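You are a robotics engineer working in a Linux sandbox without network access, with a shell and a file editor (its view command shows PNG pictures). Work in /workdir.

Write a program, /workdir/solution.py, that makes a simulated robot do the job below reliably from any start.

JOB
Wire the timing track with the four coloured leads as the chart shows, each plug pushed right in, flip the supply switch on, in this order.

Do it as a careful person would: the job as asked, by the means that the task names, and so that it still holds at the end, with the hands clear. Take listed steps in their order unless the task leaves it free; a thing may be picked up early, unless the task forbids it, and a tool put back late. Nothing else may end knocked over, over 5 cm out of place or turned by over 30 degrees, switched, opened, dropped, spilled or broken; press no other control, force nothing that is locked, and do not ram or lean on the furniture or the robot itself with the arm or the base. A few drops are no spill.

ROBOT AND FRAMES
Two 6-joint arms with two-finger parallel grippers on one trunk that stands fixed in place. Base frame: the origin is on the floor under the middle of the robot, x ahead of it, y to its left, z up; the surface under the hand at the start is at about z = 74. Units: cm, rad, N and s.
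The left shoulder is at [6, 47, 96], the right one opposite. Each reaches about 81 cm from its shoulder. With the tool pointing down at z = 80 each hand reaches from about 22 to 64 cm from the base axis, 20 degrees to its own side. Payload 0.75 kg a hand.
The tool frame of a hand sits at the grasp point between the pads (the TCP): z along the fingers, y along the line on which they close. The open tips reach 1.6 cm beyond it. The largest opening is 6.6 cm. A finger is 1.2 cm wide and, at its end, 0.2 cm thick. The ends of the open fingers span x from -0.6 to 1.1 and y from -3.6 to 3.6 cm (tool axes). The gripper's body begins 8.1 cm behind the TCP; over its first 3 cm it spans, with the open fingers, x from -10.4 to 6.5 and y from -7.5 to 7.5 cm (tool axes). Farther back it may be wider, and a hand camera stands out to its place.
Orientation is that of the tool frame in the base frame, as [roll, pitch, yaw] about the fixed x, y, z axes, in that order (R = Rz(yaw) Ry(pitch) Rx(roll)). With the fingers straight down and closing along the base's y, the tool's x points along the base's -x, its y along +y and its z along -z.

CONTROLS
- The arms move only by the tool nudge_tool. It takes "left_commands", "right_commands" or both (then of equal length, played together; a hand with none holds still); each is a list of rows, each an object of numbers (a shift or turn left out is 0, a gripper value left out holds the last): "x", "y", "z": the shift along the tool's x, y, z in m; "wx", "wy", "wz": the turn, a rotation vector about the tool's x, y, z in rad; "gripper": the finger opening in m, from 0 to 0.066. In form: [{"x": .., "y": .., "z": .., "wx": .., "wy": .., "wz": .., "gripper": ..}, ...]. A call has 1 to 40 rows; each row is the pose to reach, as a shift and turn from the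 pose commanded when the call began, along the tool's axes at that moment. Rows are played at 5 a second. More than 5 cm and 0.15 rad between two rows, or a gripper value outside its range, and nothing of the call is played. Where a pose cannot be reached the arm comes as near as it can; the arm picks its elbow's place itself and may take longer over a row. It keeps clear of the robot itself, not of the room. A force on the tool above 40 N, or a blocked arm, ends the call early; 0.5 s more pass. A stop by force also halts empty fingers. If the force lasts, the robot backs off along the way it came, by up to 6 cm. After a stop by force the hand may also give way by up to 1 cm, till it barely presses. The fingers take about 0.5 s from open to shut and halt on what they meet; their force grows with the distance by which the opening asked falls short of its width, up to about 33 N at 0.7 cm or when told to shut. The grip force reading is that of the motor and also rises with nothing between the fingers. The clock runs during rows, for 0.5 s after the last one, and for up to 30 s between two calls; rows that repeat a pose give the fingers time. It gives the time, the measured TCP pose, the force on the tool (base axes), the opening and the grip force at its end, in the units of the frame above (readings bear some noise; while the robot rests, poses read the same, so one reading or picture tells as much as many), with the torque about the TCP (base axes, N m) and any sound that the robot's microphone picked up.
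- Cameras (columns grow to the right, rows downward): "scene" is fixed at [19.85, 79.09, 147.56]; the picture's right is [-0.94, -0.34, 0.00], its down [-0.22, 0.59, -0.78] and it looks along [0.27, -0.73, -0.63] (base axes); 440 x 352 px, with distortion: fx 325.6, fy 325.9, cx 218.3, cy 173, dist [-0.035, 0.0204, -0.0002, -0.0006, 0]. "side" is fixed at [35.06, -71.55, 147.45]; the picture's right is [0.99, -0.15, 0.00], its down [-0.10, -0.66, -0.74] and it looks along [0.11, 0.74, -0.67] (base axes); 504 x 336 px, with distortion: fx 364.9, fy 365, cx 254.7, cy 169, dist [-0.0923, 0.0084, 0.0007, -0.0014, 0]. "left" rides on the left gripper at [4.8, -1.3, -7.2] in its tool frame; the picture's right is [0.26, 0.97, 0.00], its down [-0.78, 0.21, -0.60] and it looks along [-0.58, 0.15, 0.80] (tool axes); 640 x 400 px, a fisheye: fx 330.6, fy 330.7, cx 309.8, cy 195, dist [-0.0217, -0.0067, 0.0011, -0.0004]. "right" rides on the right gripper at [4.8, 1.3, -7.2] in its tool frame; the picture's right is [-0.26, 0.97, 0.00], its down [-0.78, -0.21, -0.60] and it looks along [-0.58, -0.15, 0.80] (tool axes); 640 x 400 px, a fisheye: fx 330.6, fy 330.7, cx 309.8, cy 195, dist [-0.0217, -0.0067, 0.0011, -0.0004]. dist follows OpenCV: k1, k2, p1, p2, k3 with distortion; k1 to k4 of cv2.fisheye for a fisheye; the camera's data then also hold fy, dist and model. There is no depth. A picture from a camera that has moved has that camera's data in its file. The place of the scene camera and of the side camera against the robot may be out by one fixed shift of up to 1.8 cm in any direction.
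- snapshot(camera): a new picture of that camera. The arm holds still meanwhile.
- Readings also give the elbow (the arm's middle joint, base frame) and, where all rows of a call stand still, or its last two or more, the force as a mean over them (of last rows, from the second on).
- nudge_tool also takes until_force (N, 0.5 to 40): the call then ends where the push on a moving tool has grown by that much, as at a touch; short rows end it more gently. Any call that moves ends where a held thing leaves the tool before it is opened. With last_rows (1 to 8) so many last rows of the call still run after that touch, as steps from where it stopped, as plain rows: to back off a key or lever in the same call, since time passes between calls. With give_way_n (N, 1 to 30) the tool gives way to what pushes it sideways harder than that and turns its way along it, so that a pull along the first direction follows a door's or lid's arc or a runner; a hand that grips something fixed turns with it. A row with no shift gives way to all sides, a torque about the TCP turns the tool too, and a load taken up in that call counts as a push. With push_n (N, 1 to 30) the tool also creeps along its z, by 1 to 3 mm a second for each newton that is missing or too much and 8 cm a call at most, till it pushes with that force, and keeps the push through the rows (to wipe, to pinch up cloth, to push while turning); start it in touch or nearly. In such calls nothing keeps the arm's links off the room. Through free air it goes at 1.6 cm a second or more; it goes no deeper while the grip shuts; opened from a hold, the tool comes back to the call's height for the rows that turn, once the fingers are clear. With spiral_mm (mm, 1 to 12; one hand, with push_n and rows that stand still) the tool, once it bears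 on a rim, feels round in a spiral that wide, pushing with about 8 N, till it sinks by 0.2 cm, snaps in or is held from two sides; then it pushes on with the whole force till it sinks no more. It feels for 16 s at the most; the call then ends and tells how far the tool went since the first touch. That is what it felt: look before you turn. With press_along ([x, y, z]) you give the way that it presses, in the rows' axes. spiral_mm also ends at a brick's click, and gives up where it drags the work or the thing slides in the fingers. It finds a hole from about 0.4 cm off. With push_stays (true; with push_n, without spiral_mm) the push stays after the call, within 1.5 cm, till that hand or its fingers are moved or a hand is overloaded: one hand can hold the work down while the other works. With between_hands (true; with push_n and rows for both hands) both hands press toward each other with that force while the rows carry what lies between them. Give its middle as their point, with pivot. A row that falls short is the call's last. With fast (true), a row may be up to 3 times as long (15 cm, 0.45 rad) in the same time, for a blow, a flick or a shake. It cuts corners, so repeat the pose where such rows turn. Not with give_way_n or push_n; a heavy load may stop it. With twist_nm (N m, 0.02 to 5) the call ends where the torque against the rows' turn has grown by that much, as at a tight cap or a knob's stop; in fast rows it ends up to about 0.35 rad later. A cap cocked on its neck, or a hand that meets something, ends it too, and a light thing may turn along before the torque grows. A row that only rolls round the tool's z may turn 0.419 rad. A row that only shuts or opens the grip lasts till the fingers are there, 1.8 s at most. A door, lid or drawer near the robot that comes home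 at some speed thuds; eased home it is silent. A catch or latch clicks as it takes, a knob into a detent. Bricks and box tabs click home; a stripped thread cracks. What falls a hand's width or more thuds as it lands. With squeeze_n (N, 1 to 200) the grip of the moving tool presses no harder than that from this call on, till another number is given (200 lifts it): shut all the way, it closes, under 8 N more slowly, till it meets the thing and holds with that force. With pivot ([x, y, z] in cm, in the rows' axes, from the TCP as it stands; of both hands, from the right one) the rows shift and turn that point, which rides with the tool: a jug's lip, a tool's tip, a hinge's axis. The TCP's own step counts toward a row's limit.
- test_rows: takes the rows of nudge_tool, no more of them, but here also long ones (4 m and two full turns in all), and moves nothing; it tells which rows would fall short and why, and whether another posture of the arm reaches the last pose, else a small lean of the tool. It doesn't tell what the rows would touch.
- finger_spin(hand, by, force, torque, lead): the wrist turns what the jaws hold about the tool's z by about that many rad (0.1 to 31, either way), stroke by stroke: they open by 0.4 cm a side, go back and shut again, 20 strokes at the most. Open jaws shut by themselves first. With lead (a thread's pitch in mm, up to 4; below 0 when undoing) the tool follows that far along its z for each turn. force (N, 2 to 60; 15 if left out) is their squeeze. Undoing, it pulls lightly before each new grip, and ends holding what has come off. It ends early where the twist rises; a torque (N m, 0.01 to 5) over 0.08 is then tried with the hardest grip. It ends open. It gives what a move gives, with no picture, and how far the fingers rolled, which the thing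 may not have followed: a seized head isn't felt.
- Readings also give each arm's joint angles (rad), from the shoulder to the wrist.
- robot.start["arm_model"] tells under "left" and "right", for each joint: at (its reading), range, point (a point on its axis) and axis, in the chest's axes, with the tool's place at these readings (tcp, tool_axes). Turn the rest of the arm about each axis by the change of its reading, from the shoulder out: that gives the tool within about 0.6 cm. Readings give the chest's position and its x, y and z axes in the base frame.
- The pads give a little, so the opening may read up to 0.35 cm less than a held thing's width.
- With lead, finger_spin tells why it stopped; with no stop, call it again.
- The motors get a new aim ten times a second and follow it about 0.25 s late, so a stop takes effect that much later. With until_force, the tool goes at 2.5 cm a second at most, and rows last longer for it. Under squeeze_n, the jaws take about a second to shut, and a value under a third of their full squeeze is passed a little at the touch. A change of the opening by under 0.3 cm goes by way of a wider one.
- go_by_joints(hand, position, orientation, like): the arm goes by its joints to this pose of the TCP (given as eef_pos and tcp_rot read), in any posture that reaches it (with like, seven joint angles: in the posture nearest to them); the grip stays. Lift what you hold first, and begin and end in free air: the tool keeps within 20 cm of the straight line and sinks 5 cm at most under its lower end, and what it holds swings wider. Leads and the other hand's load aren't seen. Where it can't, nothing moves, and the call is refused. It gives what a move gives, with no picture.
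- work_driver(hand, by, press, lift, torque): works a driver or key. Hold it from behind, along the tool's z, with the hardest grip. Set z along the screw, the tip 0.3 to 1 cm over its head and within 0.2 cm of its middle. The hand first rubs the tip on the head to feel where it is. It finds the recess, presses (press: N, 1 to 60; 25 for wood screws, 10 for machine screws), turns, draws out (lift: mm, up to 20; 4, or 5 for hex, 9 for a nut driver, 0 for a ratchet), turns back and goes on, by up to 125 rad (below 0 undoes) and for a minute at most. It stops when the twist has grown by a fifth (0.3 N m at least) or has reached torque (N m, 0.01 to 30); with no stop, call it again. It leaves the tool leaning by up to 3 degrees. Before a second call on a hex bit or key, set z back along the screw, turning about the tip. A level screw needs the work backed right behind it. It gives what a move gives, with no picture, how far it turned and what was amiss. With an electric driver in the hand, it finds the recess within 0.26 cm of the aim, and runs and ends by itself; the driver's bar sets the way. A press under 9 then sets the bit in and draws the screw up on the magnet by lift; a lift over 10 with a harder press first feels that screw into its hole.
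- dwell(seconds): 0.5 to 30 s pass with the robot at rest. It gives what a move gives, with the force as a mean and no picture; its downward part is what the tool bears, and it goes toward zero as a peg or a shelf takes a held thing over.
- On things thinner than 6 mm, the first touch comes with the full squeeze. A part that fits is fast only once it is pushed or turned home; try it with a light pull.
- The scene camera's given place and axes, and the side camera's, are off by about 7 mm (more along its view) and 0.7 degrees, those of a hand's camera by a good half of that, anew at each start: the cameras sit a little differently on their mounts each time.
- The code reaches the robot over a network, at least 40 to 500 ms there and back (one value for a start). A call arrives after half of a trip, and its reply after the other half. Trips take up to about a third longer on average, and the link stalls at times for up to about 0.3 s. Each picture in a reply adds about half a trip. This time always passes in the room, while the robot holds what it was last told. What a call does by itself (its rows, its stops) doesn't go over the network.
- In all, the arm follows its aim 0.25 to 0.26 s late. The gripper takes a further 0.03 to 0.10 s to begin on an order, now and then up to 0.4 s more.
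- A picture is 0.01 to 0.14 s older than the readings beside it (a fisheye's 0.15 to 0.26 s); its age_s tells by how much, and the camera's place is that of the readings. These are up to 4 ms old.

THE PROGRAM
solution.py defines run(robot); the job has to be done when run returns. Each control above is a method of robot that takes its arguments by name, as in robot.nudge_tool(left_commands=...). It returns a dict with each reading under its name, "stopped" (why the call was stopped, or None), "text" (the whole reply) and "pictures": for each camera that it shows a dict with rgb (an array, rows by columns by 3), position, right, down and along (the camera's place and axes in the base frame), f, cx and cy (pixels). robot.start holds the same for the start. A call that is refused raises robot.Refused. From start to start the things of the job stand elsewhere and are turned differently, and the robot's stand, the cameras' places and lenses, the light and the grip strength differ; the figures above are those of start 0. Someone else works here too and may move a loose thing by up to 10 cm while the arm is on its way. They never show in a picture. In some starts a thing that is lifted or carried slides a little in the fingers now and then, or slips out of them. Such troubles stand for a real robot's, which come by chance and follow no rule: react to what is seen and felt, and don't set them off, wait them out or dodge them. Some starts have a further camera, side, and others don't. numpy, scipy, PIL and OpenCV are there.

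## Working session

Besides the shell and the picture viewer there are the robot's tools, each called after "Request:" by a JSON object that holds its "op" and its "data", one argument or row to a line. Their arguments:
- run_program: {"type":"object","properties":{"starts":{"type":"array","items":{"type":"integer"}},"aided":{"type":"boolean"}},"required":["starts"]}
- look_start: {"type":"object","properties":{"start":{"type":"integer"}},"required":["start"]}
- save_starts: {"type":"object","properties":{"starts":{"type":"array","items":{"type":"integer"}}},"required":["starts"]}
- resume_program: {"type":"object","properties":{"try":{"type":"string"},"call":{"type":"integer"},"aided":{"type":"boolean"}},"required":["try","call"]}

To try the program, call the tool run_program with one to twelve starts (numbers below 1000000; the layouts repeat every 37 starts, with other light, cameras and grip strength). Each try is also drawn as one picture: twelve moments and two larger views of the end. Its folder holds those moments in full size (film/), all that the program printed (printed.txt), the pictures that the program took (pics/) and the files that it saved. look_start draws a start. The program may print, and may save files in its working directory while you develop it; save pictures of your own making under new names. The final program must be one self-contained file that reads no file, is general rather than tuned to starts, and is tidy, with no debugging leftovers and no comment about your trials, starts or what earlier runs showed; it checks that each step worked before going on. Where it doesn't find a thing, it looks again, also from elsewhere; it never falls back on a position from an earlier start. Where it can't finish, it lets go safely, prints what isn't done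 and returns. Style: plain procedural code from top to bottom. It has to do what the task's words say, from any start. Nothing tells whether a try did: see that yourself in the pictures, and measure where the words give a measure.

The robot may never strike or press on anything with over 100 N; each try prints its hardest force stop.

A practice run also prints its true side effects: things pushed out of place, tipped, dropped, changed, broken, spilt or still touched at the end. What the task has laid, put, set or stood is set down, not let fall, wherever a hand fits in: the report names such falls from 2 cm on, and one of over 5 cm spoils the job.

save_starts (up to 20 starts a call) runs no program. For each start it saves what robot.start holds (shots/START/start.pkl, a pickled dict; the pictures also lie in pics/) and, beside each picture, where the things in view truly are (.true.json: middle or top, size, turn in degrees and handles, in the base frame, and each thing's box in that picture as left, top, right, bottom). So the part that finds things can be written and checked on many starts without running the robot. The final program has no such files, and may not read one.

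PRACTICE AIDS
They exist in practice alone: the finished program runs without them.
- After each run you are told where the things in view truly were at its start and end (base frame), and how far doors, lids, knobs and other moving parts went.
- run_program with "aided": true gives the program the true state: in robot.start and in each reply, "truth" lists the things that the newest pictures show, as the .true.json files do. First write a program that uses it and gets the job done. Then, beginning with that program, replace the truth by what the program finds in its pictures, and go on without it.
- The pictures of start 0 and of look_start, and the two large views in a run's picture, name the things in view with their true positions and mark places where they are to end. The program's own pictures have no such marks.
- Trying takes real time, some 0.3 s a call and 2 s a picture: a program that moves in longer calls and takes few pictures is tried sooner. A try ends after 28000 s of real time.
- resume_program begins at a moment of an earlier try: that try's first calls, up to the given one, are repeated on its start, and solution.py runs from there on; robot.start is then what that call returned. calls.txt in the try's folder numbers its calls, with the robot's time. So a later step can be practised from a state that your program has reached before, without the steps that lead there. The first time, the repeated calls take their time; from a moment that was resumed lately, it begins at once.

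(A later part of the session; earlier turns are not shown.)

```bash
cd /workdir && cat src/d_plugs.py src/e_work.py
```

```text
# ---------------------------------------------------------------- finding the plugs

TINTS = {"green": (-0.25, 1.0, -0.75), "yellow": (0.1, 0.9, -1.0), "red": (1.0, -0.9, -0.1)}
PLUG_MIDDLE = np.array([-BODY_LENGTH / 2, 0.0, 0.0])
ON_TABLE = np.array([0.4, 0.4, 0.06, 0.15, 0.04, 0.12])  # how far a plug's pose may be out, in its own axes


def sort_colours(view):
    """Balances the view's colours by the white table, and marks the pixels of each lead's colour."""
    x, y = np.mgrid[TABLE_X[0]:TABLE_X[1]:0.5, TABLE_Y[0]:TABLE_Y[1]:0.5]
    pixels = project(view, np.dstack([x, y, 0 * x]))
    table = sample(view.rgb, pixels)[sample(view.hidden, pixels, 1) < 0.01]
    if len(table) < 100:
        table = view.rgb[~view.hidden]
    bright = table.sum(1)
    view.balanced = view.rgb / np.median(table[bright >= np.median(bright)], axis=0)
    red, green, blue = np.moveaxis(cv2.GaussianBlur(view.balanced, (0, 0), 0.7), -1, 0)
    top = np.maximum(np.maximum(red, green), blue)
    tints = np.array([green - np.maximum(red, blue), np.minimum(red, green) - blue, red - np.maximum(green, blue)])
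    tinted = tints.max(0) > 0.16 * top + 0.03
    view.colours = {name: tinted & (tints.argmax(0) == index) for index, name in enumerate(TINTS)}
    view.colours["black"] = ~tinted & (top < 0.5)


def ring(x, radius, count):
    angles = (np.arange(count) + 0.5) * 2 * np.pi / count
    return np.c_[np.full(count, x), np.c_[np.cos(angles), np.sin(angles)] * radius / np.cos(np.pi / count)]


def plug_solids(colour):
    """The corners of a plug's body, its sleeve, the first bit of its lead, and its pin."""
    back, end = -BODY_LENGTH, -BODY_LENGTH - SLEEVE_LENGTH
    length, radius = PINS[colour]
    return [np.r_[ring(0, PLUG_RADIUS, 8), ring(back, PLUG_RADIUS, 8)], np.r_[ring(back, 0.38, 16), ring(end, 0.28, 16)],
            np.r_[ring(end, 0.22, 8), ring(end - 1.2, 0.3, 8)], np.r_[ring(0, radius, 8), ring(length, radius, 8)]]


def plug_outline(view, colour, pose):
    """Points of the plug (own axes) on the outline of its body and sleeve, and the outline's normals there."""
    solids = plug_solids(colour)
    pixels = [project(view, carry(pose, corners)).astype(np.float32) for corners in solids]
    hulls = [cv2.convexHull(corners, returnPoints=False)[:, 0] for corners in pixels]
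    points, normals = [], []
    for part in (0, 1):
        for start, end in zip(hulls[part], np.roll(hulls[part], -1)):
            along = pixels[part][end] - pixels[part][start]
            count = int(min(norm(along) / 2.5, 30))
            points += list(np.linspace(solids[part][start], solids[part][end], 2 * count + 1)[1::2])
            normals += [[along[1], -along[0], part]] * count
    points, normals = np.reshape(points, (-1, 3)), np.reshape(normals, (-1, 3))
    free = [all(cv2.pointPolygonTest(pixels[other][hulls[other]], tuple(pixel), True) < -1.5
                for other in range(4) if other != part)
            for pixel, part in zip(project(view, carry(pose, points)), normals[:, 2])]
    return points[free], normals[free, :2] / norm(normals[free, :2], axis=1)[:, None]


def fit_plug(view, colour, pose, spread, search=True):
    """Lays a plug's outline on the picture, from a pose that is right within spread.

    Gives the pose, and the share of the outline in view that lies on an edge.
    """
    def pose_at(step):
        return pose @ rigid(PLUG_MIDDLE + step[:3], step[3:]) @ rigid(-PLUG_MIDDLE)

    if colour == "black":
        image, hidden, faint = -np.sqrt(np.minimum(view.balanced.mean(2), 0.9)), view.hidden, 0.012
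    else:
        image, hidden, faint = view.balanced @ np.float32(TINTS[colour]), view.near_finger, 0.02
    hidden, step = grown(hidden, 1).astype(np.float32), np.zeros(6)
    points, normals = plug_outline(view, colour, pose)
    if search and len(points):
        draws = np.random.default_rng(0).normal(size=(2000, 6)) * np.linspace(0, 1.8, 2000)[:, None] ** 0.5
        turns = Rotation.from_rotvec(draws[:, 3:] * spread[3:] * [0, 1, 1]).as_matrix()
        places = (points - PLUG_MIDDLE) @ turns.transpose(0, 2, 1) + (PLUG_MIDDLE + draws[:, :3] * spread[:3])[:, None]
        pixels = project(view, carry(pose, places))
        soft = cv2.GaussianBlur(image, (0, 0), 2)
        contrast = (sample(soft, pixels - 3 * normals) - sample(soft, pixels + 3 * normals)) / faint
        scores = (np.tanh(contrast / 8) * (1 - sample(hidden, pixels, 1))).mean(1) - 0.004 * (draws ** 2).sum(1)
        step = draws[scores.argmax()] * spread * [1, 1, 1, 0, 1, 1]
    for reach in (6, 4, 2, 2):
        points, normals = plug_outline(view, colour, pose_at(step))
        pixels = project(view, carry(pose_at(step), points))
        seen = sample(hidden, pixels[None], 1)[0] < 0.01 if len(points) else []
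        if sum(seen) < max(8, 0.2 * len(points)):
            return pose, 0.0
        points, pixels, normals = points[seen], pixels[seen], normals[seen]
        away, steepness = find_edges(image, pixels, normals, reach)
        step, misses = fit_edges(lambda guess: project(view, carry(pose_at(guess), points)), step, spread,
                                 pixels + away[:, None] * normals, normals, 0.4 * (steepness > faint), reach / 4)
    return pose_at(step), np.mean((steepness > faint) & (abs(misses) < 1.0))


def spot_plugs(view, colour):
    """The plugs of this colour that lie on the table in this view, the clearest first."""
    mask = view.colours[colour].astype(np.float32)
    mask[view.hidden] = 0.5
    x, y = np.mgrid[TABLE_X[0]:TABLE_X[1]:0.2, TABLE_Y[0]:TABLE_Y[1]:0.2]
    places = np.dstack([x, y, 0 * x + PLUG_RADIUS])
    rays = places - view.pose[:3, 3]
    plan = (sample(mask, project(view, places)) > 0.6) & (norm(rays[..., :2], axis=2) < -1.6 * rays[..., 2])
    depth = 0.2 * cv2.distanceTransform(plan.astype(np.uint8), cv2.DIST_L2, 5)
    places = places[(depth > 0.45) & (cv2.dilate(depth, np.ones((9, 9))) < 1.5)]
    places = places[distance_to_obstacles(places) > 0]
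    places = places[::len(places) // 500 + 1]
    if not len(places):
        return []
    yaws = np.arange(48) * np.pi / 24
    turns = Rotation.from_euler("z", yaws[:, None]).as_matrix()

    def share(along, across):
        points = np.array([[a, b, 0] for a in along for b in across]) @ turns.transpose(0, 2, 1)
        return sample(mask, project(view, (places[:, None, None] + points).reshape(-1, len(points[0]), 3)), 0.5).mean(1)

    body, tail = share((-1.3, -0.7, 0, 0.7, 1.3), (-0.45, 0, 0.45)), share((1.9, 2.4, 2.8, 3.2) * -np.ones(4), (-0.1, 0.1))
    around = share((-1.2, 0, 1.2), (-1.1, 1.1)) + share((-3.0, -2.4, 2.1), (-0.6, 0.6)) + share((2.8, 3.3), (-0.1, 0.1))
    scores = (2 * body + tail - 0.6 * around).reshape(len(places), -1) / 3
    plugs = []
    while scores.max() > 0.75 and len(plugs) < 3:
        place, yaw = np.unravel_index(scores.argmax(), scores.shape)
        pose, match = fit_plug(view, colour, rigid(places[place], turns[yaw]) @ rigid(-PLUG_MIDDLE), ON_TABLE, False)
        if match > 0.4:
            plugs.append(SimpleNamespace(colour=colour, pose=pose, clarity=scores[place, yaw] + 0.2 * match))
        scores[norm(places - places[place], axis=1) < 3.5] = 0
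    return sorted(plugs, key=lambda plug: -plug.clarity)


def find_lead(view, colour, spot):
    """The place and direction of a lead on the table near a spot, or None."""
    along, across = np.mgrid[-1.2:1.21:0.1, -1.4:1.41:0.05]
    points = np.dstack([along, across, 0 * along])
    points = points[sample(view.colours[colour] & ~view.hidden, project(view, carry(spot, points))) > 0.5]
    if len(points) < 60 or np.ptp(points[:, 0]) < 1.0:
        return None
    slope, offset = np.polyfit(points[:, 0], points[:, 1], 1)
    if np.std(points[:, 1] - slope * points[:, 0]) > 0.25:
        return None
    return spot @ rigid([0, offset, 0], [0, 0, np.arctan(slope)])


# ---------------------------------------------------------------- looking around

WIDE, NARROW = 6.6, 2.7  # openings of the fingers
TILT = 0.35  # of the fingers, ahead from the vertical
PLAN_STEP = 0.2  # cm between the points of the plan of the table


def park(cell, hand):
    """Raises the open hand over its own side of the table, out of the other one's way."""
    travel(cell, hand, tool_pose(np.array([-16, hand.side * 34 - cell.state[1], 29]), -hand.side * 0.26), WIDE)


def get_bearings(cell):
    """Finds how the cameras sit on the hands, and where the boxes are for either arm."""
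    pictures = cell.robot.start["pictures"]
    if not find_timer(cell, pictures.values()):
        raise GiveUp("the timer isn't to be seen")
    for hand in cell.hands:
        calibrate_mount(hand, make_view(pictures[hand.name], None))
    for hand in cell.hands:
        park(cell, hand)
    for hand in cell.hands:
        for x, y, z, yaw in ((-13, 27, 10, -0.26), (-10, 36, 6, 0.3)) if hand.side > 0 else ((-13, 2, 10, 0.26), (-10, 3, 6, 0.7)):
            move(cell, hand, tool_pose(np.array([x, y, z]), yaw, TILT))
            locate(cell, hand, look(cell, hand))
        park(cell, hand)


def look_at_table(cell, hand):
    """A view in which neither the boxes nor the plugs in them count as leads."""
    view = look(cell, hand)
    locate(cell, hand, view, seated_shadow(cell, view))
    near = [box for box in OBSTACLES if (box.mean(0) - view.pose[:3, 3]) @ view.pose[:3, 2] > 0]
    view.colours["black"] &= ~shadow(view, [np.array(list(product(*box.T))) for box in near])
    for socket, colour in cell.seated.items():
        view.colours[colour] &= ~shadow(view, [plug_solids(colour)[0] + socket_place(socket)], margin=4)
    return view


def seated_shadow(cell, view):
    return shadow(view, [part + socket_place(socket) for socket, colour in cell.seated.items()
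                         for part in plug_solids(colour)[:3]], margin=2)


def survey(cell, aside=0.0):
    """Looks over the table with both hands. Draws a plan of each colour, and gives the loose plugs, clearest first."""
    x, y = np.mgrid[TABLE_X[0]:TABLE_X[1]:PLAN_STEP, TABLE_Y[0]:TABLE_Y[1]:PLAN_STEP]
    places = np.dstack([x, y, 0 * x + 0.3])
    cell.plan, nearest, plugs = {colour: np.zeros(x.shape, np.float32) for colour in CHART}, 0 * x + 99, []
    for hand in cell.hands:
        for tilt in (-0.3, 0.17):
            tip = np.array([-14.5 + 8 * tilt, 19 + hand.side * 21 + aside, 29])
            travel(cell, hand, tool_pose(tip, -hand.side * 0.26, tilt), WIDE)
            view = look_at_table(cell, hand)
            pixels, distance = project(view, places), norm(places - view.pose[:3, 3], axis=2)
            better = (sample(grown(view.hidden, 2), pixels, 1) < 0.01) & (distance < nearest)
            nearest[better] = distance[better]
            for colour, sockets in CHART.items():
                cell.plan[colour][better] = sample(view.colours[colour], pixels)[better]
                if set(sockets) - set(cell.seated):
                    plugs += spot_plugs(view, colour)
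    kept = []
    for plug in sorted(plugs, key=lambda plug: -plug.clarity):
        if all(other.colour != plug.colour or norm(other.pose[:3, 3] - plug.pose[:3, 3]) > 4 for other in kept):
            kept.append(plug)
            say('plug', plug.colour, pose_text(plug.pose), plug.clarity, 'crowd', crowding(cell, plug.colour, plug.pose @ rigid(GRIP_POINT)))  #D
    DEV.plan = cell.plan  #D
    return kept


def on_plan(plan, points):
    return sample(plan, (points[..., 1::-1] - [TABLE_Y[0], TABLE_X[0]]) / PLAN_STEP)


def crowding(cell, colour, spot, length=1.0, width=1.7):
    """How much of the room that the fingers need about a spot on a lead is taken by other leads, or by its own turns."""
    along, across = np.mgrid[-length:length:11j, -width:width:21j]
    points = carry(spot, np.dstack([along, across, 0 * along]))
    return np.max([on_plan(plan, points) * ((name != colour) | (abs(across) > 1.2))
                   for name, plan in cell.plan.items()], axis=0).mean()


def follow_lead(cell, plug, count):
    """Spots along a plug's lead, a cm apart, as far as it can be made out."""
    plan = cv2.GaussianBlur(cell.plan[plug.colour], (0, 0), 1)
    tail = carry(plug.pose, [-BODY_LENGTH - SLEEVE_LENGTH, 0, 0])
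    spots, unseen = [rigid([tail[0], tail[1], 0.2], [0, 0, heading(plug.pose)])], 0
    bends = np.linspace(-0.6, 0.6, 25)
    ways = -np.c_[np.cos(bends), np.sin(bends), 0 * bends]
    while len(spots) < count and unseen < 3:
        scores = on_plan(plan, carry(spots[-1], ways[:, None] * np.linspace(0.5, 2, 7)[:, None])).mean(1)
        best = (scores - 0.2 * abs(bends)).argmax()
        unseen = unseen + 1 if scores[best] < 0.15 else 0
        spots.append(spots[-1] @ rigid(ways[best], [0, 0, bends[best]]))
    return spots[:len(spots) - unseen]


# ---------------------------------------------------------------- picking up and laying down

GRIP_POINT = np.array([-1.8, 0.0, 0.0])
IN_HAND = np.array([0.2, 0.06, 0.2, 0.2, 0.08, 0.015])


def grip_pose(spot, tilt, roll=0.0, back=0.0, height=0.0):
    """The tool with the fingertips astride a spot, at this height over the table."""
    tip = carry(spot, [-back, 0, 0])
    tip[2] = 0.54 * abs(np.sin(tilt)) + NARROW / 2 * abs(np.sin(roll)) + height
    return tool_pose(tip, heading(spot), tilt, roll)


def hover_pose(spot, tilt, roll=0.0):
    tool = grip_pose(spot, tilt, roll)
    return tool @ rigid([0.8, 0, -7])


def can_grip(cell, hand, spot, tilt, roll=0.0, margin=0.0):
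    tools = grip_pose(spot, tilt, roll), hover_pose(spot, tilt, roll)
    return all(clearance(tool, NARROW) > 0.7 and ease(cell, hand, tool) > margin for tool in tools)


def touch_down(cell, hand):
    """Lowers the hand in small steps until it no longer follows them."""
    for _ in range(10):
        height = hand.read[2, 3]
        correct(cell, hand, [0, 0, -0.35])
        if height - hand.read[2, 3] < 0.12 and hand.read[2, 3] - hand.aim[2, 3] > 0.35:
            return


def reach_down(cell, hand, spot, tilt, roll, find):
    """Sets the open fingertips on the table astride a spot, which find(view, spot, close) sights anew on the way."""
    def sight(close):
        found = find(look_at_table(cell, hand), spot, close)
        if found is None or clearance(grip_pose(found, tilt, roll), NARROW) < 0.3:
            raise GiveUp("the lead doesn't lie as it did")
        say('sight', pose_text(found))  #D
        return found

    travel(cell, hand, hover_pose(spot, tilt, roll), NARROW)
    spot = sight(False)
    for _ in range(3):
        move(cell, hand, grip_pose(spot, tilt, roll, height=1.8))
        spot = sight(True)
        correct(cell, hand, step_between(true_tool(cell, hand), grip_pose(spot, tilt, roll, height=0.1)))
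        touch_down(cell, hand)
        spot = sight(True)
        miss = carry(inv(spot) @ true_tool(cell, hand), FINGER_TIP)
        say('miss', miss)  #D
        if abs(miss[0]) < 0.5 and abs(miss[1]) < 0.6:
            return spot
        correct(cell, hand, [0, 0, 4.5], stride=1.5)
    raise GiveUp("the fingers don't come down astride the lead")


def pick(cell, hand, plug, tilt):
    """Grips a plug from behind and lifts it to about the sockets' height."""
    def find(view, spot, close):
        pose = spot @ rigid(-GRIP_POINT)
        if close:
            pose, match = fit_plug(view, plug.colour, pose, ON_TABLE * [1, 1, 3, 1, 1, 1])
            say('match', match)  #D
            return pose @ rigid(GRIP_POINT) if match > 0.5 else None
        found = [other for other in spot_plugs(view, plug.colour) if norm(step_between(pose, other.pose) * [1, 1, 1, 0, 0, 5]) < 3]
        return found[0].pose @ rigid(GRIP_POINT) if found else None

    spot = reach_down(cell, hand, plug.pose @ rigid(GRIP_POINT), tilt, 0.0, find)
    hand.load = SimpleNamespace(colour=plug.colour, pose=inv(true_tool(cell, hand)) @ spot @ rigid(-GRIP_POINT))
    set_opening(cell, hand, 0)
    correct(cell, hand, [0, 0, 5], stride=1.5)


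def load_pose(cell, hand):
    return true_tool(cell, hand) @ hand.load.pose


def look_at_load(cell, hand):
    """Sees how the plug sits in the fingers, and where the hand is before the boxes. Gives the marks that it saw."""
    if not 0.9 < hand.width < 1.3:
        raise GiveUp("the fingers don't hold just the plug")
    view, load = look(cell, hand), hand.load
    roll = np.arctan2(-load.pose[1, 2], load.pose[1, 1])
    between_pads = rigid(carry(load.pose, GRIP_POINT) * [1, 0, 1], [0, np.arctan2(-load.pose[2, 0], load.pose[0, 0]), 0])
    tool = true_tool(cell, hand)
    pose, match = fit_plug(view, load.colour, tool @ between_pads @ rigid(-GRIP_POINT, [roll, 0, 0]), IN_HAND)
    if match < 0.5:
        raise GiveUp("the plug has shifted in the fingers")
    load.pose = inv(tool) @ pose
    covered = shadow(view, [carry(pose, part) for part in plug_solids(load.colour)], margin=2)
    marks = locate(cell, hand, view, covered | seated_shadow(cell, view))
    say('load', pose_text(rigid(rotation=[0, np.pi, 0]) @ load.pose), match, 'at', pose_text(load_pose(cell, hand)))  #D
    return marks


def low_way(start, goal):
    """The poses by which a hand carries a plug: low, and clear of the boxes and of the table's edge."""
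    first, last = carry(start, FINGER_TIP), carry(goal, FINGER_TIP)
    return [nudged(start, [np.clip(first[0], -18, -11) - first[0], 0.15 * (last[1] - first[1]), 3.8 - first[2]]),
            nudged(goal, [min(-11 - last[0], 0), 0, 3.8 - last[2]]), goal]


def let_go(cell, hand):
    """Sets down what the hand holds, opens the fingers and lifts them off."""
    if hand.load and hand.width > 0.12:
        tool = true_tool(cell, hand)
        tip = carry(tool, FINGER_TIP)
        if tip[2] > 2.5:
            correct(cell, hand, [min(-9 - tip[0], 0), 0, 0], stride=1.5)
            move(cell, hand, grip_pose(rigid([min(tip[0], -9), tip[1], 0], [0, 0, facing(tool)]), TILT, height=1.5))
        touch_down(cell, hand)
    hand.load = None
    set_opening(cell, hand, max(hand.width, NARROW))
    if true_tool(cell, hand)[2, 3] < 8:
        correct(cell, hand, -6 * true_tool(cell, hand)[:3, 2], stride=1.5)


def hand_over(cell, hand, plug, tilt, spot):
    """Lays a plug where the other hand can take it."""
    pick(cell, hand, plug, tilt)
    move(cell, hand, *low_way(true_tool(cell, hand), grip_pose(spot, tilt, height=0.8)))
    let_go(cell, hand)


def pull_clear(cell, hand, colour, spot, tilt, roll, goal):
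    """Takes a lead at a spot and draws it along the table, so that its plug comes to lie free."""
    reach_down(cell, hand, spot, tilt, roll, lambda view, near, close: find_lead(view, colour, near))
    hand.load = SimpleNamespace(colour=colour)
    set_opening(cell, hand, 0)
    if not 0.12 < hand.width < 0.5:
        raise GiveUp("the fingers missed the lead")
    correct(cell, hand, [0, 0, 3], stride=1.5)
    move(cell, hand, grip_pose(goal, tilt, height=1.6), grip_pose(goal, tilt, height=0.4), stride=2.0)
    let_go(cell, hand)


# ---------------------------------------------------------------- plugging in

IN_SOCKET = np.array([0.5, 0.03, 0.03, 0.2, 0.03, 0.02])


def socket_pose(socket, tilt, roll, back=0.0):
    """The tool when the plug that it holds is this far from home."""
    tip = socket_place(socket) + turn([roll, 0, 0]) @ (GRIP_POINT - [back, 0, 0.45])
    return tool_pose(tip, 0.0, tilt, roll)


def roll_for(cell, hand, socket, tilt):
    """The least roll toward its own side with which a hand reaches a socket, or None."""
    for roll in -hand.side * np.radians([0, 8, 16, 24, 32]):
        tools = [socket_pose(socket, tilt, roll, back) for back in (-1.5, 5)]
        if clearance(socket_pose(socket, tilt, roll), NARROW) > 0.7 and within_reach(cell, hand, *tools, margin=0.03):
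            return roll
    return None


def aligned_pose(cell, hand, socket, gap):
    """The tool when its plug points straight into the socket, with this gap before the pin's tip."""
    axes = load_pose(cell, hand)[:3, :3]
    place = socket_place(socket) - [gap + PINS[hand.load.colour][0], 0, 0]
    return rigid(place, turn(np.cross(axes[:, 0], [1, 0, 0])) @ axes) @ inv(hand.load.pose)


def enter_socket(cell, hand, socket, offset):
    """Brings the pin into the socket's mouth. Tells whether it went in.

    The hand only ever advances, so that the joints' friction holds it back by a steady lag, which is made up for.
    """
    lags = []
    for gap in (2.2, 1.4, 0.7, -0.6):
        if gap in (2.2, -0.6) and not look_at_load(cell, hand):
            raise GiveUp(f"{socket} isn't to be seen")
        home = aligned_pose(cell, hand, socket, -PINS[hand.load.colour][0])
        if clearance(home, NARROW) < 0.25 or ease(cell, hand, home) < -0.03:
            raise GiveUp("the plug sits badly in the fingers")
        lags.append(step_between(hand.aim, hand.read))
        aim = aim_for(cell, hand, nudged(aligned_pose(cell, hand, socket, gap), offset))
        aim = aim @ inv(forward(hand, hand.joints)[0]) @ hand.read
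        aims = line(hand.aim, nudged(aim, -np.mean(lags[-3:], axis=0)), 0.3)
        play(cell, hand, aims + aims[-1:])
        say('tip err', carry(load_pose(cell, hand), [PINS[hand.load.colour][0], 0, 0]) - socket_place(socket), gap)  #D
    return carry(load_pose(cell, hand), [PINS[hand.load.colour][0], 0, 0])[0] - socket_place(socket)[0] > 0.25


def push_home(cell, hand, socket):
    """Pushes the plug on, a little harder each time, until it snaps in. Tells whether it did."""
    rest = socket_place(socket)[0] - load_pose(cell, hand)[0, 3]
    for step in (rest + 0.5, 0.3, 0.3, 0.3):
        if "snap" in correct(cell, hand, [step, 0, 0], stride=0.3)["text"]:
            return True
    return False


def gap_at(cell, hand, socket, colour):
    """How far a plug stands out of its socket, as the hand's camera sees it; None if there is none."""
    view = look(cell, hand)
    locate(cell, hand, view, seated_shadow(cell, view))
    pose, match = fit_plug(view, colour, rigid(socket_place(socket)), IN_SOCKET)
    say('gap', socket, socket_place(socket)[0] - pose[0, 3], match)  #D
    return socket_place(socket)[0] - pose[0, 3] if match > 0.5 else None


def plug_in(cell, hand, plug, tilt, socket, roll):
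    """Takes a plug from the table and pushes it home in a socket."""
    pick(cell, hand, plug, tilt)
    move(cell, hand, *low_way(true_tool(cell, hand), socket_pose(socket, tilt, roll, 4.5)))
    for offset in ((0, 0, 0), (0, 0, 0.08), (0, 0, -0.08)):
        entered = enter_socket(cell, hand, socket, np.array(offset))
        look_at_load(cell, hand)  #D
        snapped = entered and push_home(cell, hand, socket)
        say('RESULT', socket, hand.name, entered, snapped)  #D
        if snapped:
            break
        correct(cell, hand, [-3, 0, 0], stride=1.0)
        move(cell, hand, aligned_pose(cell, hand, socket, 5.0), aligned_pose(cell, hand, socket, 2.8), stride=1.0)
    else:
        raise GiveUp(f"the plug doesn't go into {socket}")
    cell.seated[socket] = plug.colour
    correct(cell, hand, [(hand.read - hand.aim)[0, 3] + 0.3, 0, 0])
    look_at_load(cell, hand); say('BIAS', socket, load_pose(cell, hand)[:3, 3] - socket_place(socket))  #D
    hand.load = None
    let_go(cell, hand)
    gap = gap_at(cell, hand, socket, plug.colour)
    if gap is None or gap > 0.25:
        del cell.seated[socket]
        raise GiveUp(f"the plug didn't stay in {socket}")
```

```bash
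cd /workdir && cat src/f_plan.py; cat dev/tail.py dev/build.sh dev/tr dev/replay.py dev/plans.py; ls runs runs/009_start0
```

```text
# ---------------------------------------------------------------- choosing the next step

TILTS = np.radians([20, 26, 14, 33])


def slack(cell, colour, places, used=0.0):
    """How much of a lead that is plugged in at one end is to spare with a point of it at these places."""
    for socket in CHART[colour]:
        if socket in cell.seated:
            return LEAD_LENGTH - used - norm(places - socket_place(socket) + [BODY_LENGTH + SLEEVE_LENGTH, 0, 0], axis=-1)
    return LEAD_LENGTH + 0 * places[..., 0]


def plan_plugging(cell, plug, socket):
    """The step that takes a plug straight to its socket, or None."""
    spot, steps = plug.pose @ rigid(GRIP_POINT), []
    for hand, tilt in product(cell.hands, TILTS):
        roll = roll_for(cell, hand, socket, tilt) if can_grip(cell, hand, spot, tilt) else None
        start = grip_pose(spot, tilt)
        if roll is not None and within_reach(cell, hand, start, *low_way(start, socket_pose(socket, tilt, roll, 5))):
            steps.append((abs(roll) + 2 * abs(tilt - TILT), (plug_in, hand, plug, tilt, socket, roll)))
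    return min(steps, key=lambda step: step[0])[1] if steps else None


def plan_handing_over(cell, plug, socket):
    """The step that lays a plug on a free spot from which it can be taken to its socket, or None."""
    start = plug.pose @ rigid(GRIP_POINT)
    givers = [(hand, tilt) for tilt, hand in product(TILTS, cell.hands) if can_grip(cell, hand, start, tilt)]
    takers = [(hand, tilt) for tilt, hand in product(TILTS[:2], cell.hands) if roll_for(cell, hand, socket, tilt) is not None]
    spots = [rigid([x, y - cell.state[1], 0], [0, 0, yaw])
             for x, y, yaw in product(range(-23, -9, 2), range(-8, 9, 2), np.radians(range(-75, 76, 25)))]

    def cost(spot):
        way = step_between(start, spot)
        return (25 * crowding(cell, None, spot, 3.0, 3.0) + 0.03 * norm(way[:3]) - 0.03 * spot[0, 3]
                + 0.5 * abs(wrapped(heading(spot) - heading(start))) + 0.1 * cell.chance.random())

    for spot in sorted(spots, key=cost) if givers else []:
        if slack(cell, plug.colour, carry(spot, [-3, 0, 0])) < 3 or norm((spot - start)[:2, 3]) < 3:
            continue
        for hand, tilt in givers[:2]:
            tool = grip_pose(start, tilt)
            if (can_grip(cell, hand, spot, tilt) and any(can_grip(cell, taker, spot, other, margin=0.06) for taker, other in takers)
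                    and within_reach(cell, hand, tool, *low_way(tool, grip_pose(spot, tilt)))):
                return hand_over, hand, plug, tilt, spot
    return None


def plan_pulling(cell, plug):
    """The step that draws a plug by its lead to where there's room around it, or None."""
    taken = np.max([plan for colour, plan in cell.plan.items() if colour != plug.colour], axis=0) > 0.5
    room = PLAN_STEP * cv2.distanceTransform((~taken).astype(np.uint8), cv2.DIST_L2, 5)
    start, options = carry(plug.pose, GRIP_POINT) * [1, 1, 0], []
    for length, spot in list(enumerate(follow_lead(cell, plug, 26)))[3:]:
        if crowding(cell, plug.colour, spot) > 0.02:
            continue
        ways = np.array([[x, y, 0] for x, y in product(range(-20, 21, 2), repeat=2)])
        goals, trailing = spot[:3, 3] + ways, start + 0 * ways
        for part in np.linspace(0.1, 1, 10):
            lead = spot[:3, 3] + part * ways - trailing
            trailing = trailing + lead * np.maximum(1 - norm(spot[:3, 3] - start) / norm(lead, axis=1), 0)[:, None]
        costs = (0.04 * norm(ways, axis=1) + 0.03 * length - 0.5 * np.minimum(on_plan(room, trailing[None])[0], 3.5)
                 - 0.5 * np.minimum(distance_to_obstacles(trailing), 7) + 0.2 * cell.chance.random(len(ways)))
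        good = ((goals[:, 0] > TABLE_X[0] + 3) & (goals[:, 0] < -7) & (goals[:, 1] < TABLE_Y[1] - 5)
                & (norm(trailing - start, axis=1) > 3) & (slack(cell, plug.colour, goals, length) > 3))
        options += [(costs[index], spot, goals[index]) for index in np.argsort(costs) if good[index]][:6]
    for _, spot, place in sorted(options, key=lambda option: option[0]):
        for roll, tilt, about, hand in product((0.0, 0.25, -0.25), (0.1, 0.3), (0, np.pi), cell.hands):
            turned = spot @ rigid(rotation=[0, 0, about])
            goal = rigid(place, turned[:3, :3])
            if (can_grip(cell, hand, turned, tilt, roll) and can_grip(cell, hand, goal, tilt)
                    and within_reach(cell, hand, grip_pose(turned, tilt, roll), grip_pose(goal, tilt))):
                return pull_clear, hand, plug.colour, turned, tilt, roll, goal
    return None


def choose_step(cell, plugs):
    """The next step, as a function with its hand and further arguments, or None.

    Plugs that lie free go first, and a lead's end on the timer last, so that a loose end is only ever pulled.
    """
    options = []
    for rank, (colour, sockets) in enumerate(CHART.items()):
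        empty = [socket for socket in sockets if socket not in cell.seated]
        loose = [plug for plug in plugs if plug.colour == colour][:len(empty)]
        middle = np.mean([SOCKETS[socket][1] for socket in sockets])
        for socket in empty if loose else []:
            plug = max(loose, key=lambda plug: plug.pose[1, 3] * (SOCKETS[socket][1] - middle))
            cost = 0.05 * rank + 0.4 * cell.setbacks[socket] + 3 * (len(empty) - len(loose))
            cost += (0.3, 2.0)[len(empty) - 1] * (socket == sockets[0])
            crowded = crowding(cell, colour, plug.pose @ rigid(GRIP_POINT)) > 0.03
            options += [(cost + 1.5 * crowded, False, plug, socket), (cost + 1, True, plug, socket)]
    for _, pull, plug, socket in sorted(options, key=lambda option: option[0]):
        step = plan_pulling(cell, plug) if pull else plan_plugging(cell, plug, socket) or plan_handing_over(cell, plug, socket)
        if step:
            say('STEP', socket, step[0].__name__, step[1].name, *[pose_text(a) if np.ndim(a) == 2 else a for a in step[3:]])  #D
            return socket, step
    return None, None


def wire(cell):
    """Plugs in all that is still loose, with a new look at the table before each step."""
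    fruitless = 0
    for _ in range(45):
        if len(cell.seated) == len(SOCKETS):
            return
        if fruitless == 5:
            break
        socket, step = choose_step(cell, survey(cell, (0, 6, -6, 12, -12)[fruitless]))
        fruitless = 0 if step else fruitless + 1
        if step:
            action, hand, *arguments = step
            try:
                park(cell, cell.hands[hand.side > 0])
                action(cell, hand, *arguments)
            except GiveUp as reason:
                say('SETBACK', socket, reason)  #D
                cell.setbacks[socket] += 1
                let_go(cell, hand)
                if sum(cell.setbacks.values()) > 5: break  #D
            park(cell, hand)
    raise GiveUp("a plug can't be found, reached or pushed in")


# ---------------------------------------------------------------- the switch

SWITCH = np.array([4.1, 0.0, 7.9])


def switch_on(cell):
    hand = cell.hands[1]
    travel(cell, hand, tool_pose(SWITCH + [-4, 0, 7], 0, TILT), WIDE)
    locate(cell, hand, look(cell, hand))
    move(cell, hand, tool_pose(SWITCH + [-0.6, 0, 2], 0, TILT), opening=0)
    correct(cell, hand, step_between(true_tool(cell, hand), tool_pose(SWITCH + [-0.6, 0, 0.8], 0, TILT)))
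    for _ in range(6):
        if "click" in correct(cell, hand, [0, 0, -0.3])["text"]:
            break
    correct(cell, hand, [0, 0, 5], stride=1.5)
    travel(cell, hand, tool_pose(SWITCH + [-4, 0, 7], 0, TILT), WIDE)
    locate(cell, hand, look(cell, hand))
    park(cell, hand)


def run(robot):
    cell = set_up(robot)
    try:
        get_bearings(cell)
        wire(cell)
        switch_on(cell)
    except GiveUp as reason:
        print("Not done:", reason, sorted(set(SOCKETS) - set(cell.seated)))

# ======== dev tail
import pickle, time, traceback, os
np.set_printoptions(precision=2,suppress=True,linewidth=220)
DEV=SimpleNamespace(log=[],out=None,views=[],truth={},calls=0,cell=None)
def say(*a):
    if DEV.out: print(f'{DEV.calls:3d}',*[('%.2f'%x if isinstance(x,(float,np.floating)) else x) for x in a],file=DEV.out,flush=True)
def trace_move(cell,hand,reply,n,options):
    DEV.cell=cell
    T=true_tool(cell,hand); e=step_between(hand.aim,hand.read)
    extra=[l for l in reply['text'].split('\n') if l and not l.startswith(('left','right','t:','chest'))]
    say('  mv',hand.name[0],n,'tip',carry(T,FINGER_TIP),'yaw %.0f'%np.degrees(facing(T)),'lag',e[:3],'F',hand.force.round(0),'w',float(hand.width),options or '',reply['stopped'] or '',extra or '')
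def trace_view(view,hand):
    view.number=DEV.calls; view.marks=[]; view.fits=[]; view.who=hand.name
    if os.environ.get('KEEP'): DEV.views.append(view)
def pose_text(p): return f"{p[:3,3]} ypr {Rotation.from_matrix(p[:3,:3]).as_euler('ZYX',degrees=True).round(1)}"
_locate,_fit_plug=locate,fit_plug
def locate(cell,hand,view,*a,**k):
    T=true_tool(cell,hand); m=_locate(cell,hand,view,*a,**k); d=step_between(T,true_tool(cell,hand)); view.marks=m
    say('  loc',len(m),[x.socket for x in m if x.socket],d[:3],np.degrees(d[3:]).round(1)); return m
def fit_plug(view,colour,*a,**k):
    r=_fit_plug(view,colour,*a,**k)
    if hasattr(view,'fits'): view.fits.append((colour,inv(view.pose)@r[0],r[1]))
    return r
class Recorder:
    def __init__(s,robot): s.r=robot; s.start=robot.start; s.Refused=robot.Refused; DEV.log.append(('start',{},robot.start))
    def __getattr__(s,name):
        def call(**kw):
            DEV.calls+=1
            try: r=getattr(s.r,name)(**kw)
            except s.Refused as e: DEV.log.append((name,kw,str(e))); say('REFUSED',e); raise
            DEV.log.append((name,kw,r)); return r
        return call
def run(robot,inner=globals().get('run')):
    DEV.out=open('trace.txt','w'); t=time.time()
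    try: (globals().get('main') or inner)(Recorder(robot))
    except Exception: say(traceback.format_exc()); print(traceback.format_exc()[-600:])
    finally:
        if not os.environ.get('KEEP'): pickle.dump(DEV.log,open('log.pkl','wb'))
        say('END real %.0f cpu %.0f'%(time.time()-t,time.process_time()),'sim',[l[2]['t'] for l in DEV.log if isinstance(l[2],dict) and 't' in l[2]][-1])
        if DEV.cell: say('state',DEV.cell.state[:4],*[np.degrees(DEV.cell.state[h.offsets]).round(1) for h in DEV.cell.hands],*[h.mount[:3,3] for h in DEV.cell.hands])
#!/bin/bash
# build.sh [extra tails]: solution.py = program + dev tail + extras ; build.sh final: the clean program
cd /workdir; cat src/*.py dev/tail.py > dev/lib.py
if [ "$1" = final ]; then cat src/*.py | grep -v '#D$' > solution.py; cp dev/lib.py dev/hist/$(date +%s).py; exit; fi
cat dev/lib.py > solution.py
for f in "$@"; do cat dev/$f >> solution.py; done
mkdir -p dev/hist; cp solution.py dev/hist/$(date +%s).py
#!/bin/bash
# tr RUNPREFIX from to [grep]
awk -v a=$2 -v b=$3 '$1+0>=a && $1+0<=b' /workdir/runs/$1/trace.txt | grep -E "${4:-.}" | sed -E 's/ +/ /g; s/\[ /[/g; s/ \]/]/g' | cut -c1-190
"""replay.py RUN calls [crop x,y,w,h,k] [raw]: replays a run with the code it ran with, draws those pictures"""
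import sys,glob,os,pickle,importlib.util
sys.path.insert(0,'/workdir/dev')
from mont import *
def rundir(a): return sorted(glob.glob('/workdir/runs/*'))[-1] if a=='-' else glob.glob('/workdir/runs/'+a)[0]
class Done(BaseException): pass
class Fake:
    class Refused(Exception): pass
    def __init__(s,L,last): s.L=L; s.start=L[0][2]; s.i=0; s.last=min(last,len(L)-1)
    def __getattr__(s,n):
        def call(**kw):
            s.i+=1
            if s.i>s.last: raise Done()
            if s.L[s.i][0]!=n: print('diverged at',s.i); raise Done()
            if isinstance(s.L[s.i][2],str): raise s.Refused(s.L[s.i][2])
            return s.L[s.i][2]
        return call
def replay(a,want,code=None):
    d=rundir(a); os.environ['KEEP']='1'
    code=code or os.environ.get("CODE") or d+"/solution.py"
    sp=importlib.util.spec_from_file_location('m',code); m=importlib.util.module_from_spec(sp); sp.loader.exec_module(m)
    class Keep(list):
        def append(s,v):
            if v.number in want: list.append(s,v)
    m.DEV.views=Keep(); os.chdir('/tmp')
    try: m.run(Fake(pickle.load(open(d+'/log.pkl','rb')),max(want)))
    except Done: pass
    return m
def draw(m,v,crop,raw=False):
    x,y,w,h,k=crop
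    im=cv2.resize(np.clip(v.rgb*float(os.environ.get('GAIN',1)),0,255).astype(np.uint8),None,fx=k,fy=k,interpolation=cv2.INTER_CUBIC)
    P=lambda p:tuple(np.round((p+.5)*k-.5).astype(int))
    if not raw:
        for mk in v.marks: cv2.circle(im,P(m.project(v,mk.place)),1,(255,0,255),-1)
        for c,p,q in v.fits:
            p=v.pose@p
            for px in m.project(v,m.carry(p,np.r_[m.plug_outline(v,c,p)[0],[[m.PINS[c][0],0,0]]])): cv2.circle(im,P(px),int(k>1),(0,255,255) if q>.5 else (255,128,0),-1)
    return im[::-1,::-1][int(y*k):int((y+h)*k),int(x*k):int((x+w)*k)]
if __name__=='__main__':
    want=set()
    for t in sys.argv[2].split(','): t=t.split('-'); want|=set(range(int(t[0]),int(t[-1])+1))
    m=replay(sys.argv[1],want); crop=eval(sys.argv[3]) if len(sys.argv)>3 else (0,0,640,400,1)
    S=[draw(m,v,crop,len(sys.argv)>4) for v in m.DEV.views]
    mont(S,max(1,min(len(S),1950//S[0].shape[1])),'/workdir/view/a.png',[v.number for v in m.DEV.views])
"""plans.py RUN [first,last call]: the plan of the table (true colours) at each survey"""
import sys; sys.path.insert(0,'/workdir/dev')
from replay import *
d=rundir(sys.argv[1]); os.environ['KEEP']='1'; a,b=eval(sys.argv[2]) if len(sys.argv)>2 else (0,9999)
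sp=importlib.util.spec_from_file_location('m',os.environ.get('CODE') or d+'/solution.py'); m=importlib.util.module_from_spec(sp); sp.loader.exec_module(m)
import collections; m.DEV.views=collections.deque(maxlen=4); ims=[];lab=[]
cs=m.choose_step; k=float(os.environ.get('K',5))
def choose(cell,*args):
    r=cs(cell,*args); plugs=args[0] if args else cell.loose
    if m.DEV.calls<a: return r
    x,y=np.mgrid[6:-37:-1/k,62:-27:-1/k]; P=np.dstack([x,y,0*x+.3]); im=np.zeros(P.shape,np.float32); near=0*x+99
    for v in m.DEV.views:
        px=m.project(v,P); dist=np.linalg.norm(P-v.pose[:3,3],axis=2); bt=(m.sample(v.hidden,px,1)<.01)&(dist<near)&(v.pose[2,3]>20); near[bt]=dist[bt]; im[bt]=m.sample(v.balanced,px)[bt]*225
    im=np.clip(im,0,255).astype(np.uint8); Q=lambda p:(int((62-p[1])*k),int((6-p[0])*k))
    for p in plugs: cv2.circle(im,Q(m.carry(p.pose,[2,0,0])),2,(0,120,255),-1)
    if r[1]:
        for g in r[1][2:]:
            g=getattr(g,'pose',g)
            if np.ndim(g)==2: cv2.circle(im,Q(g[:3,3]),9,(255,0,255),1)
    ims.append(im); lab.append(f'{m.DEV.calls} {r[0]} {r[1][0].__name__ if r[1] else None} {r[1][1].name if r[1] else ""}'); return r
m.choose_step=choose; os.chdir('/tmp')
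try: m.run(Fake(pickle.load(open(d+'/log.pkl','rb')),b))
except Done: pass
mont(ims,min(len(ims),1950//ims[0].shape[1]),'/workdir/view/b.png',lab)
runs:
003_start0
004_start0
005_start0
006_start0
007_start0
008_start0
009_start0
009_start26

runs/009_start0:
calls.txt
film
film.png
log.pkl
pics
printed.txt
solution.py
trace.txt
```

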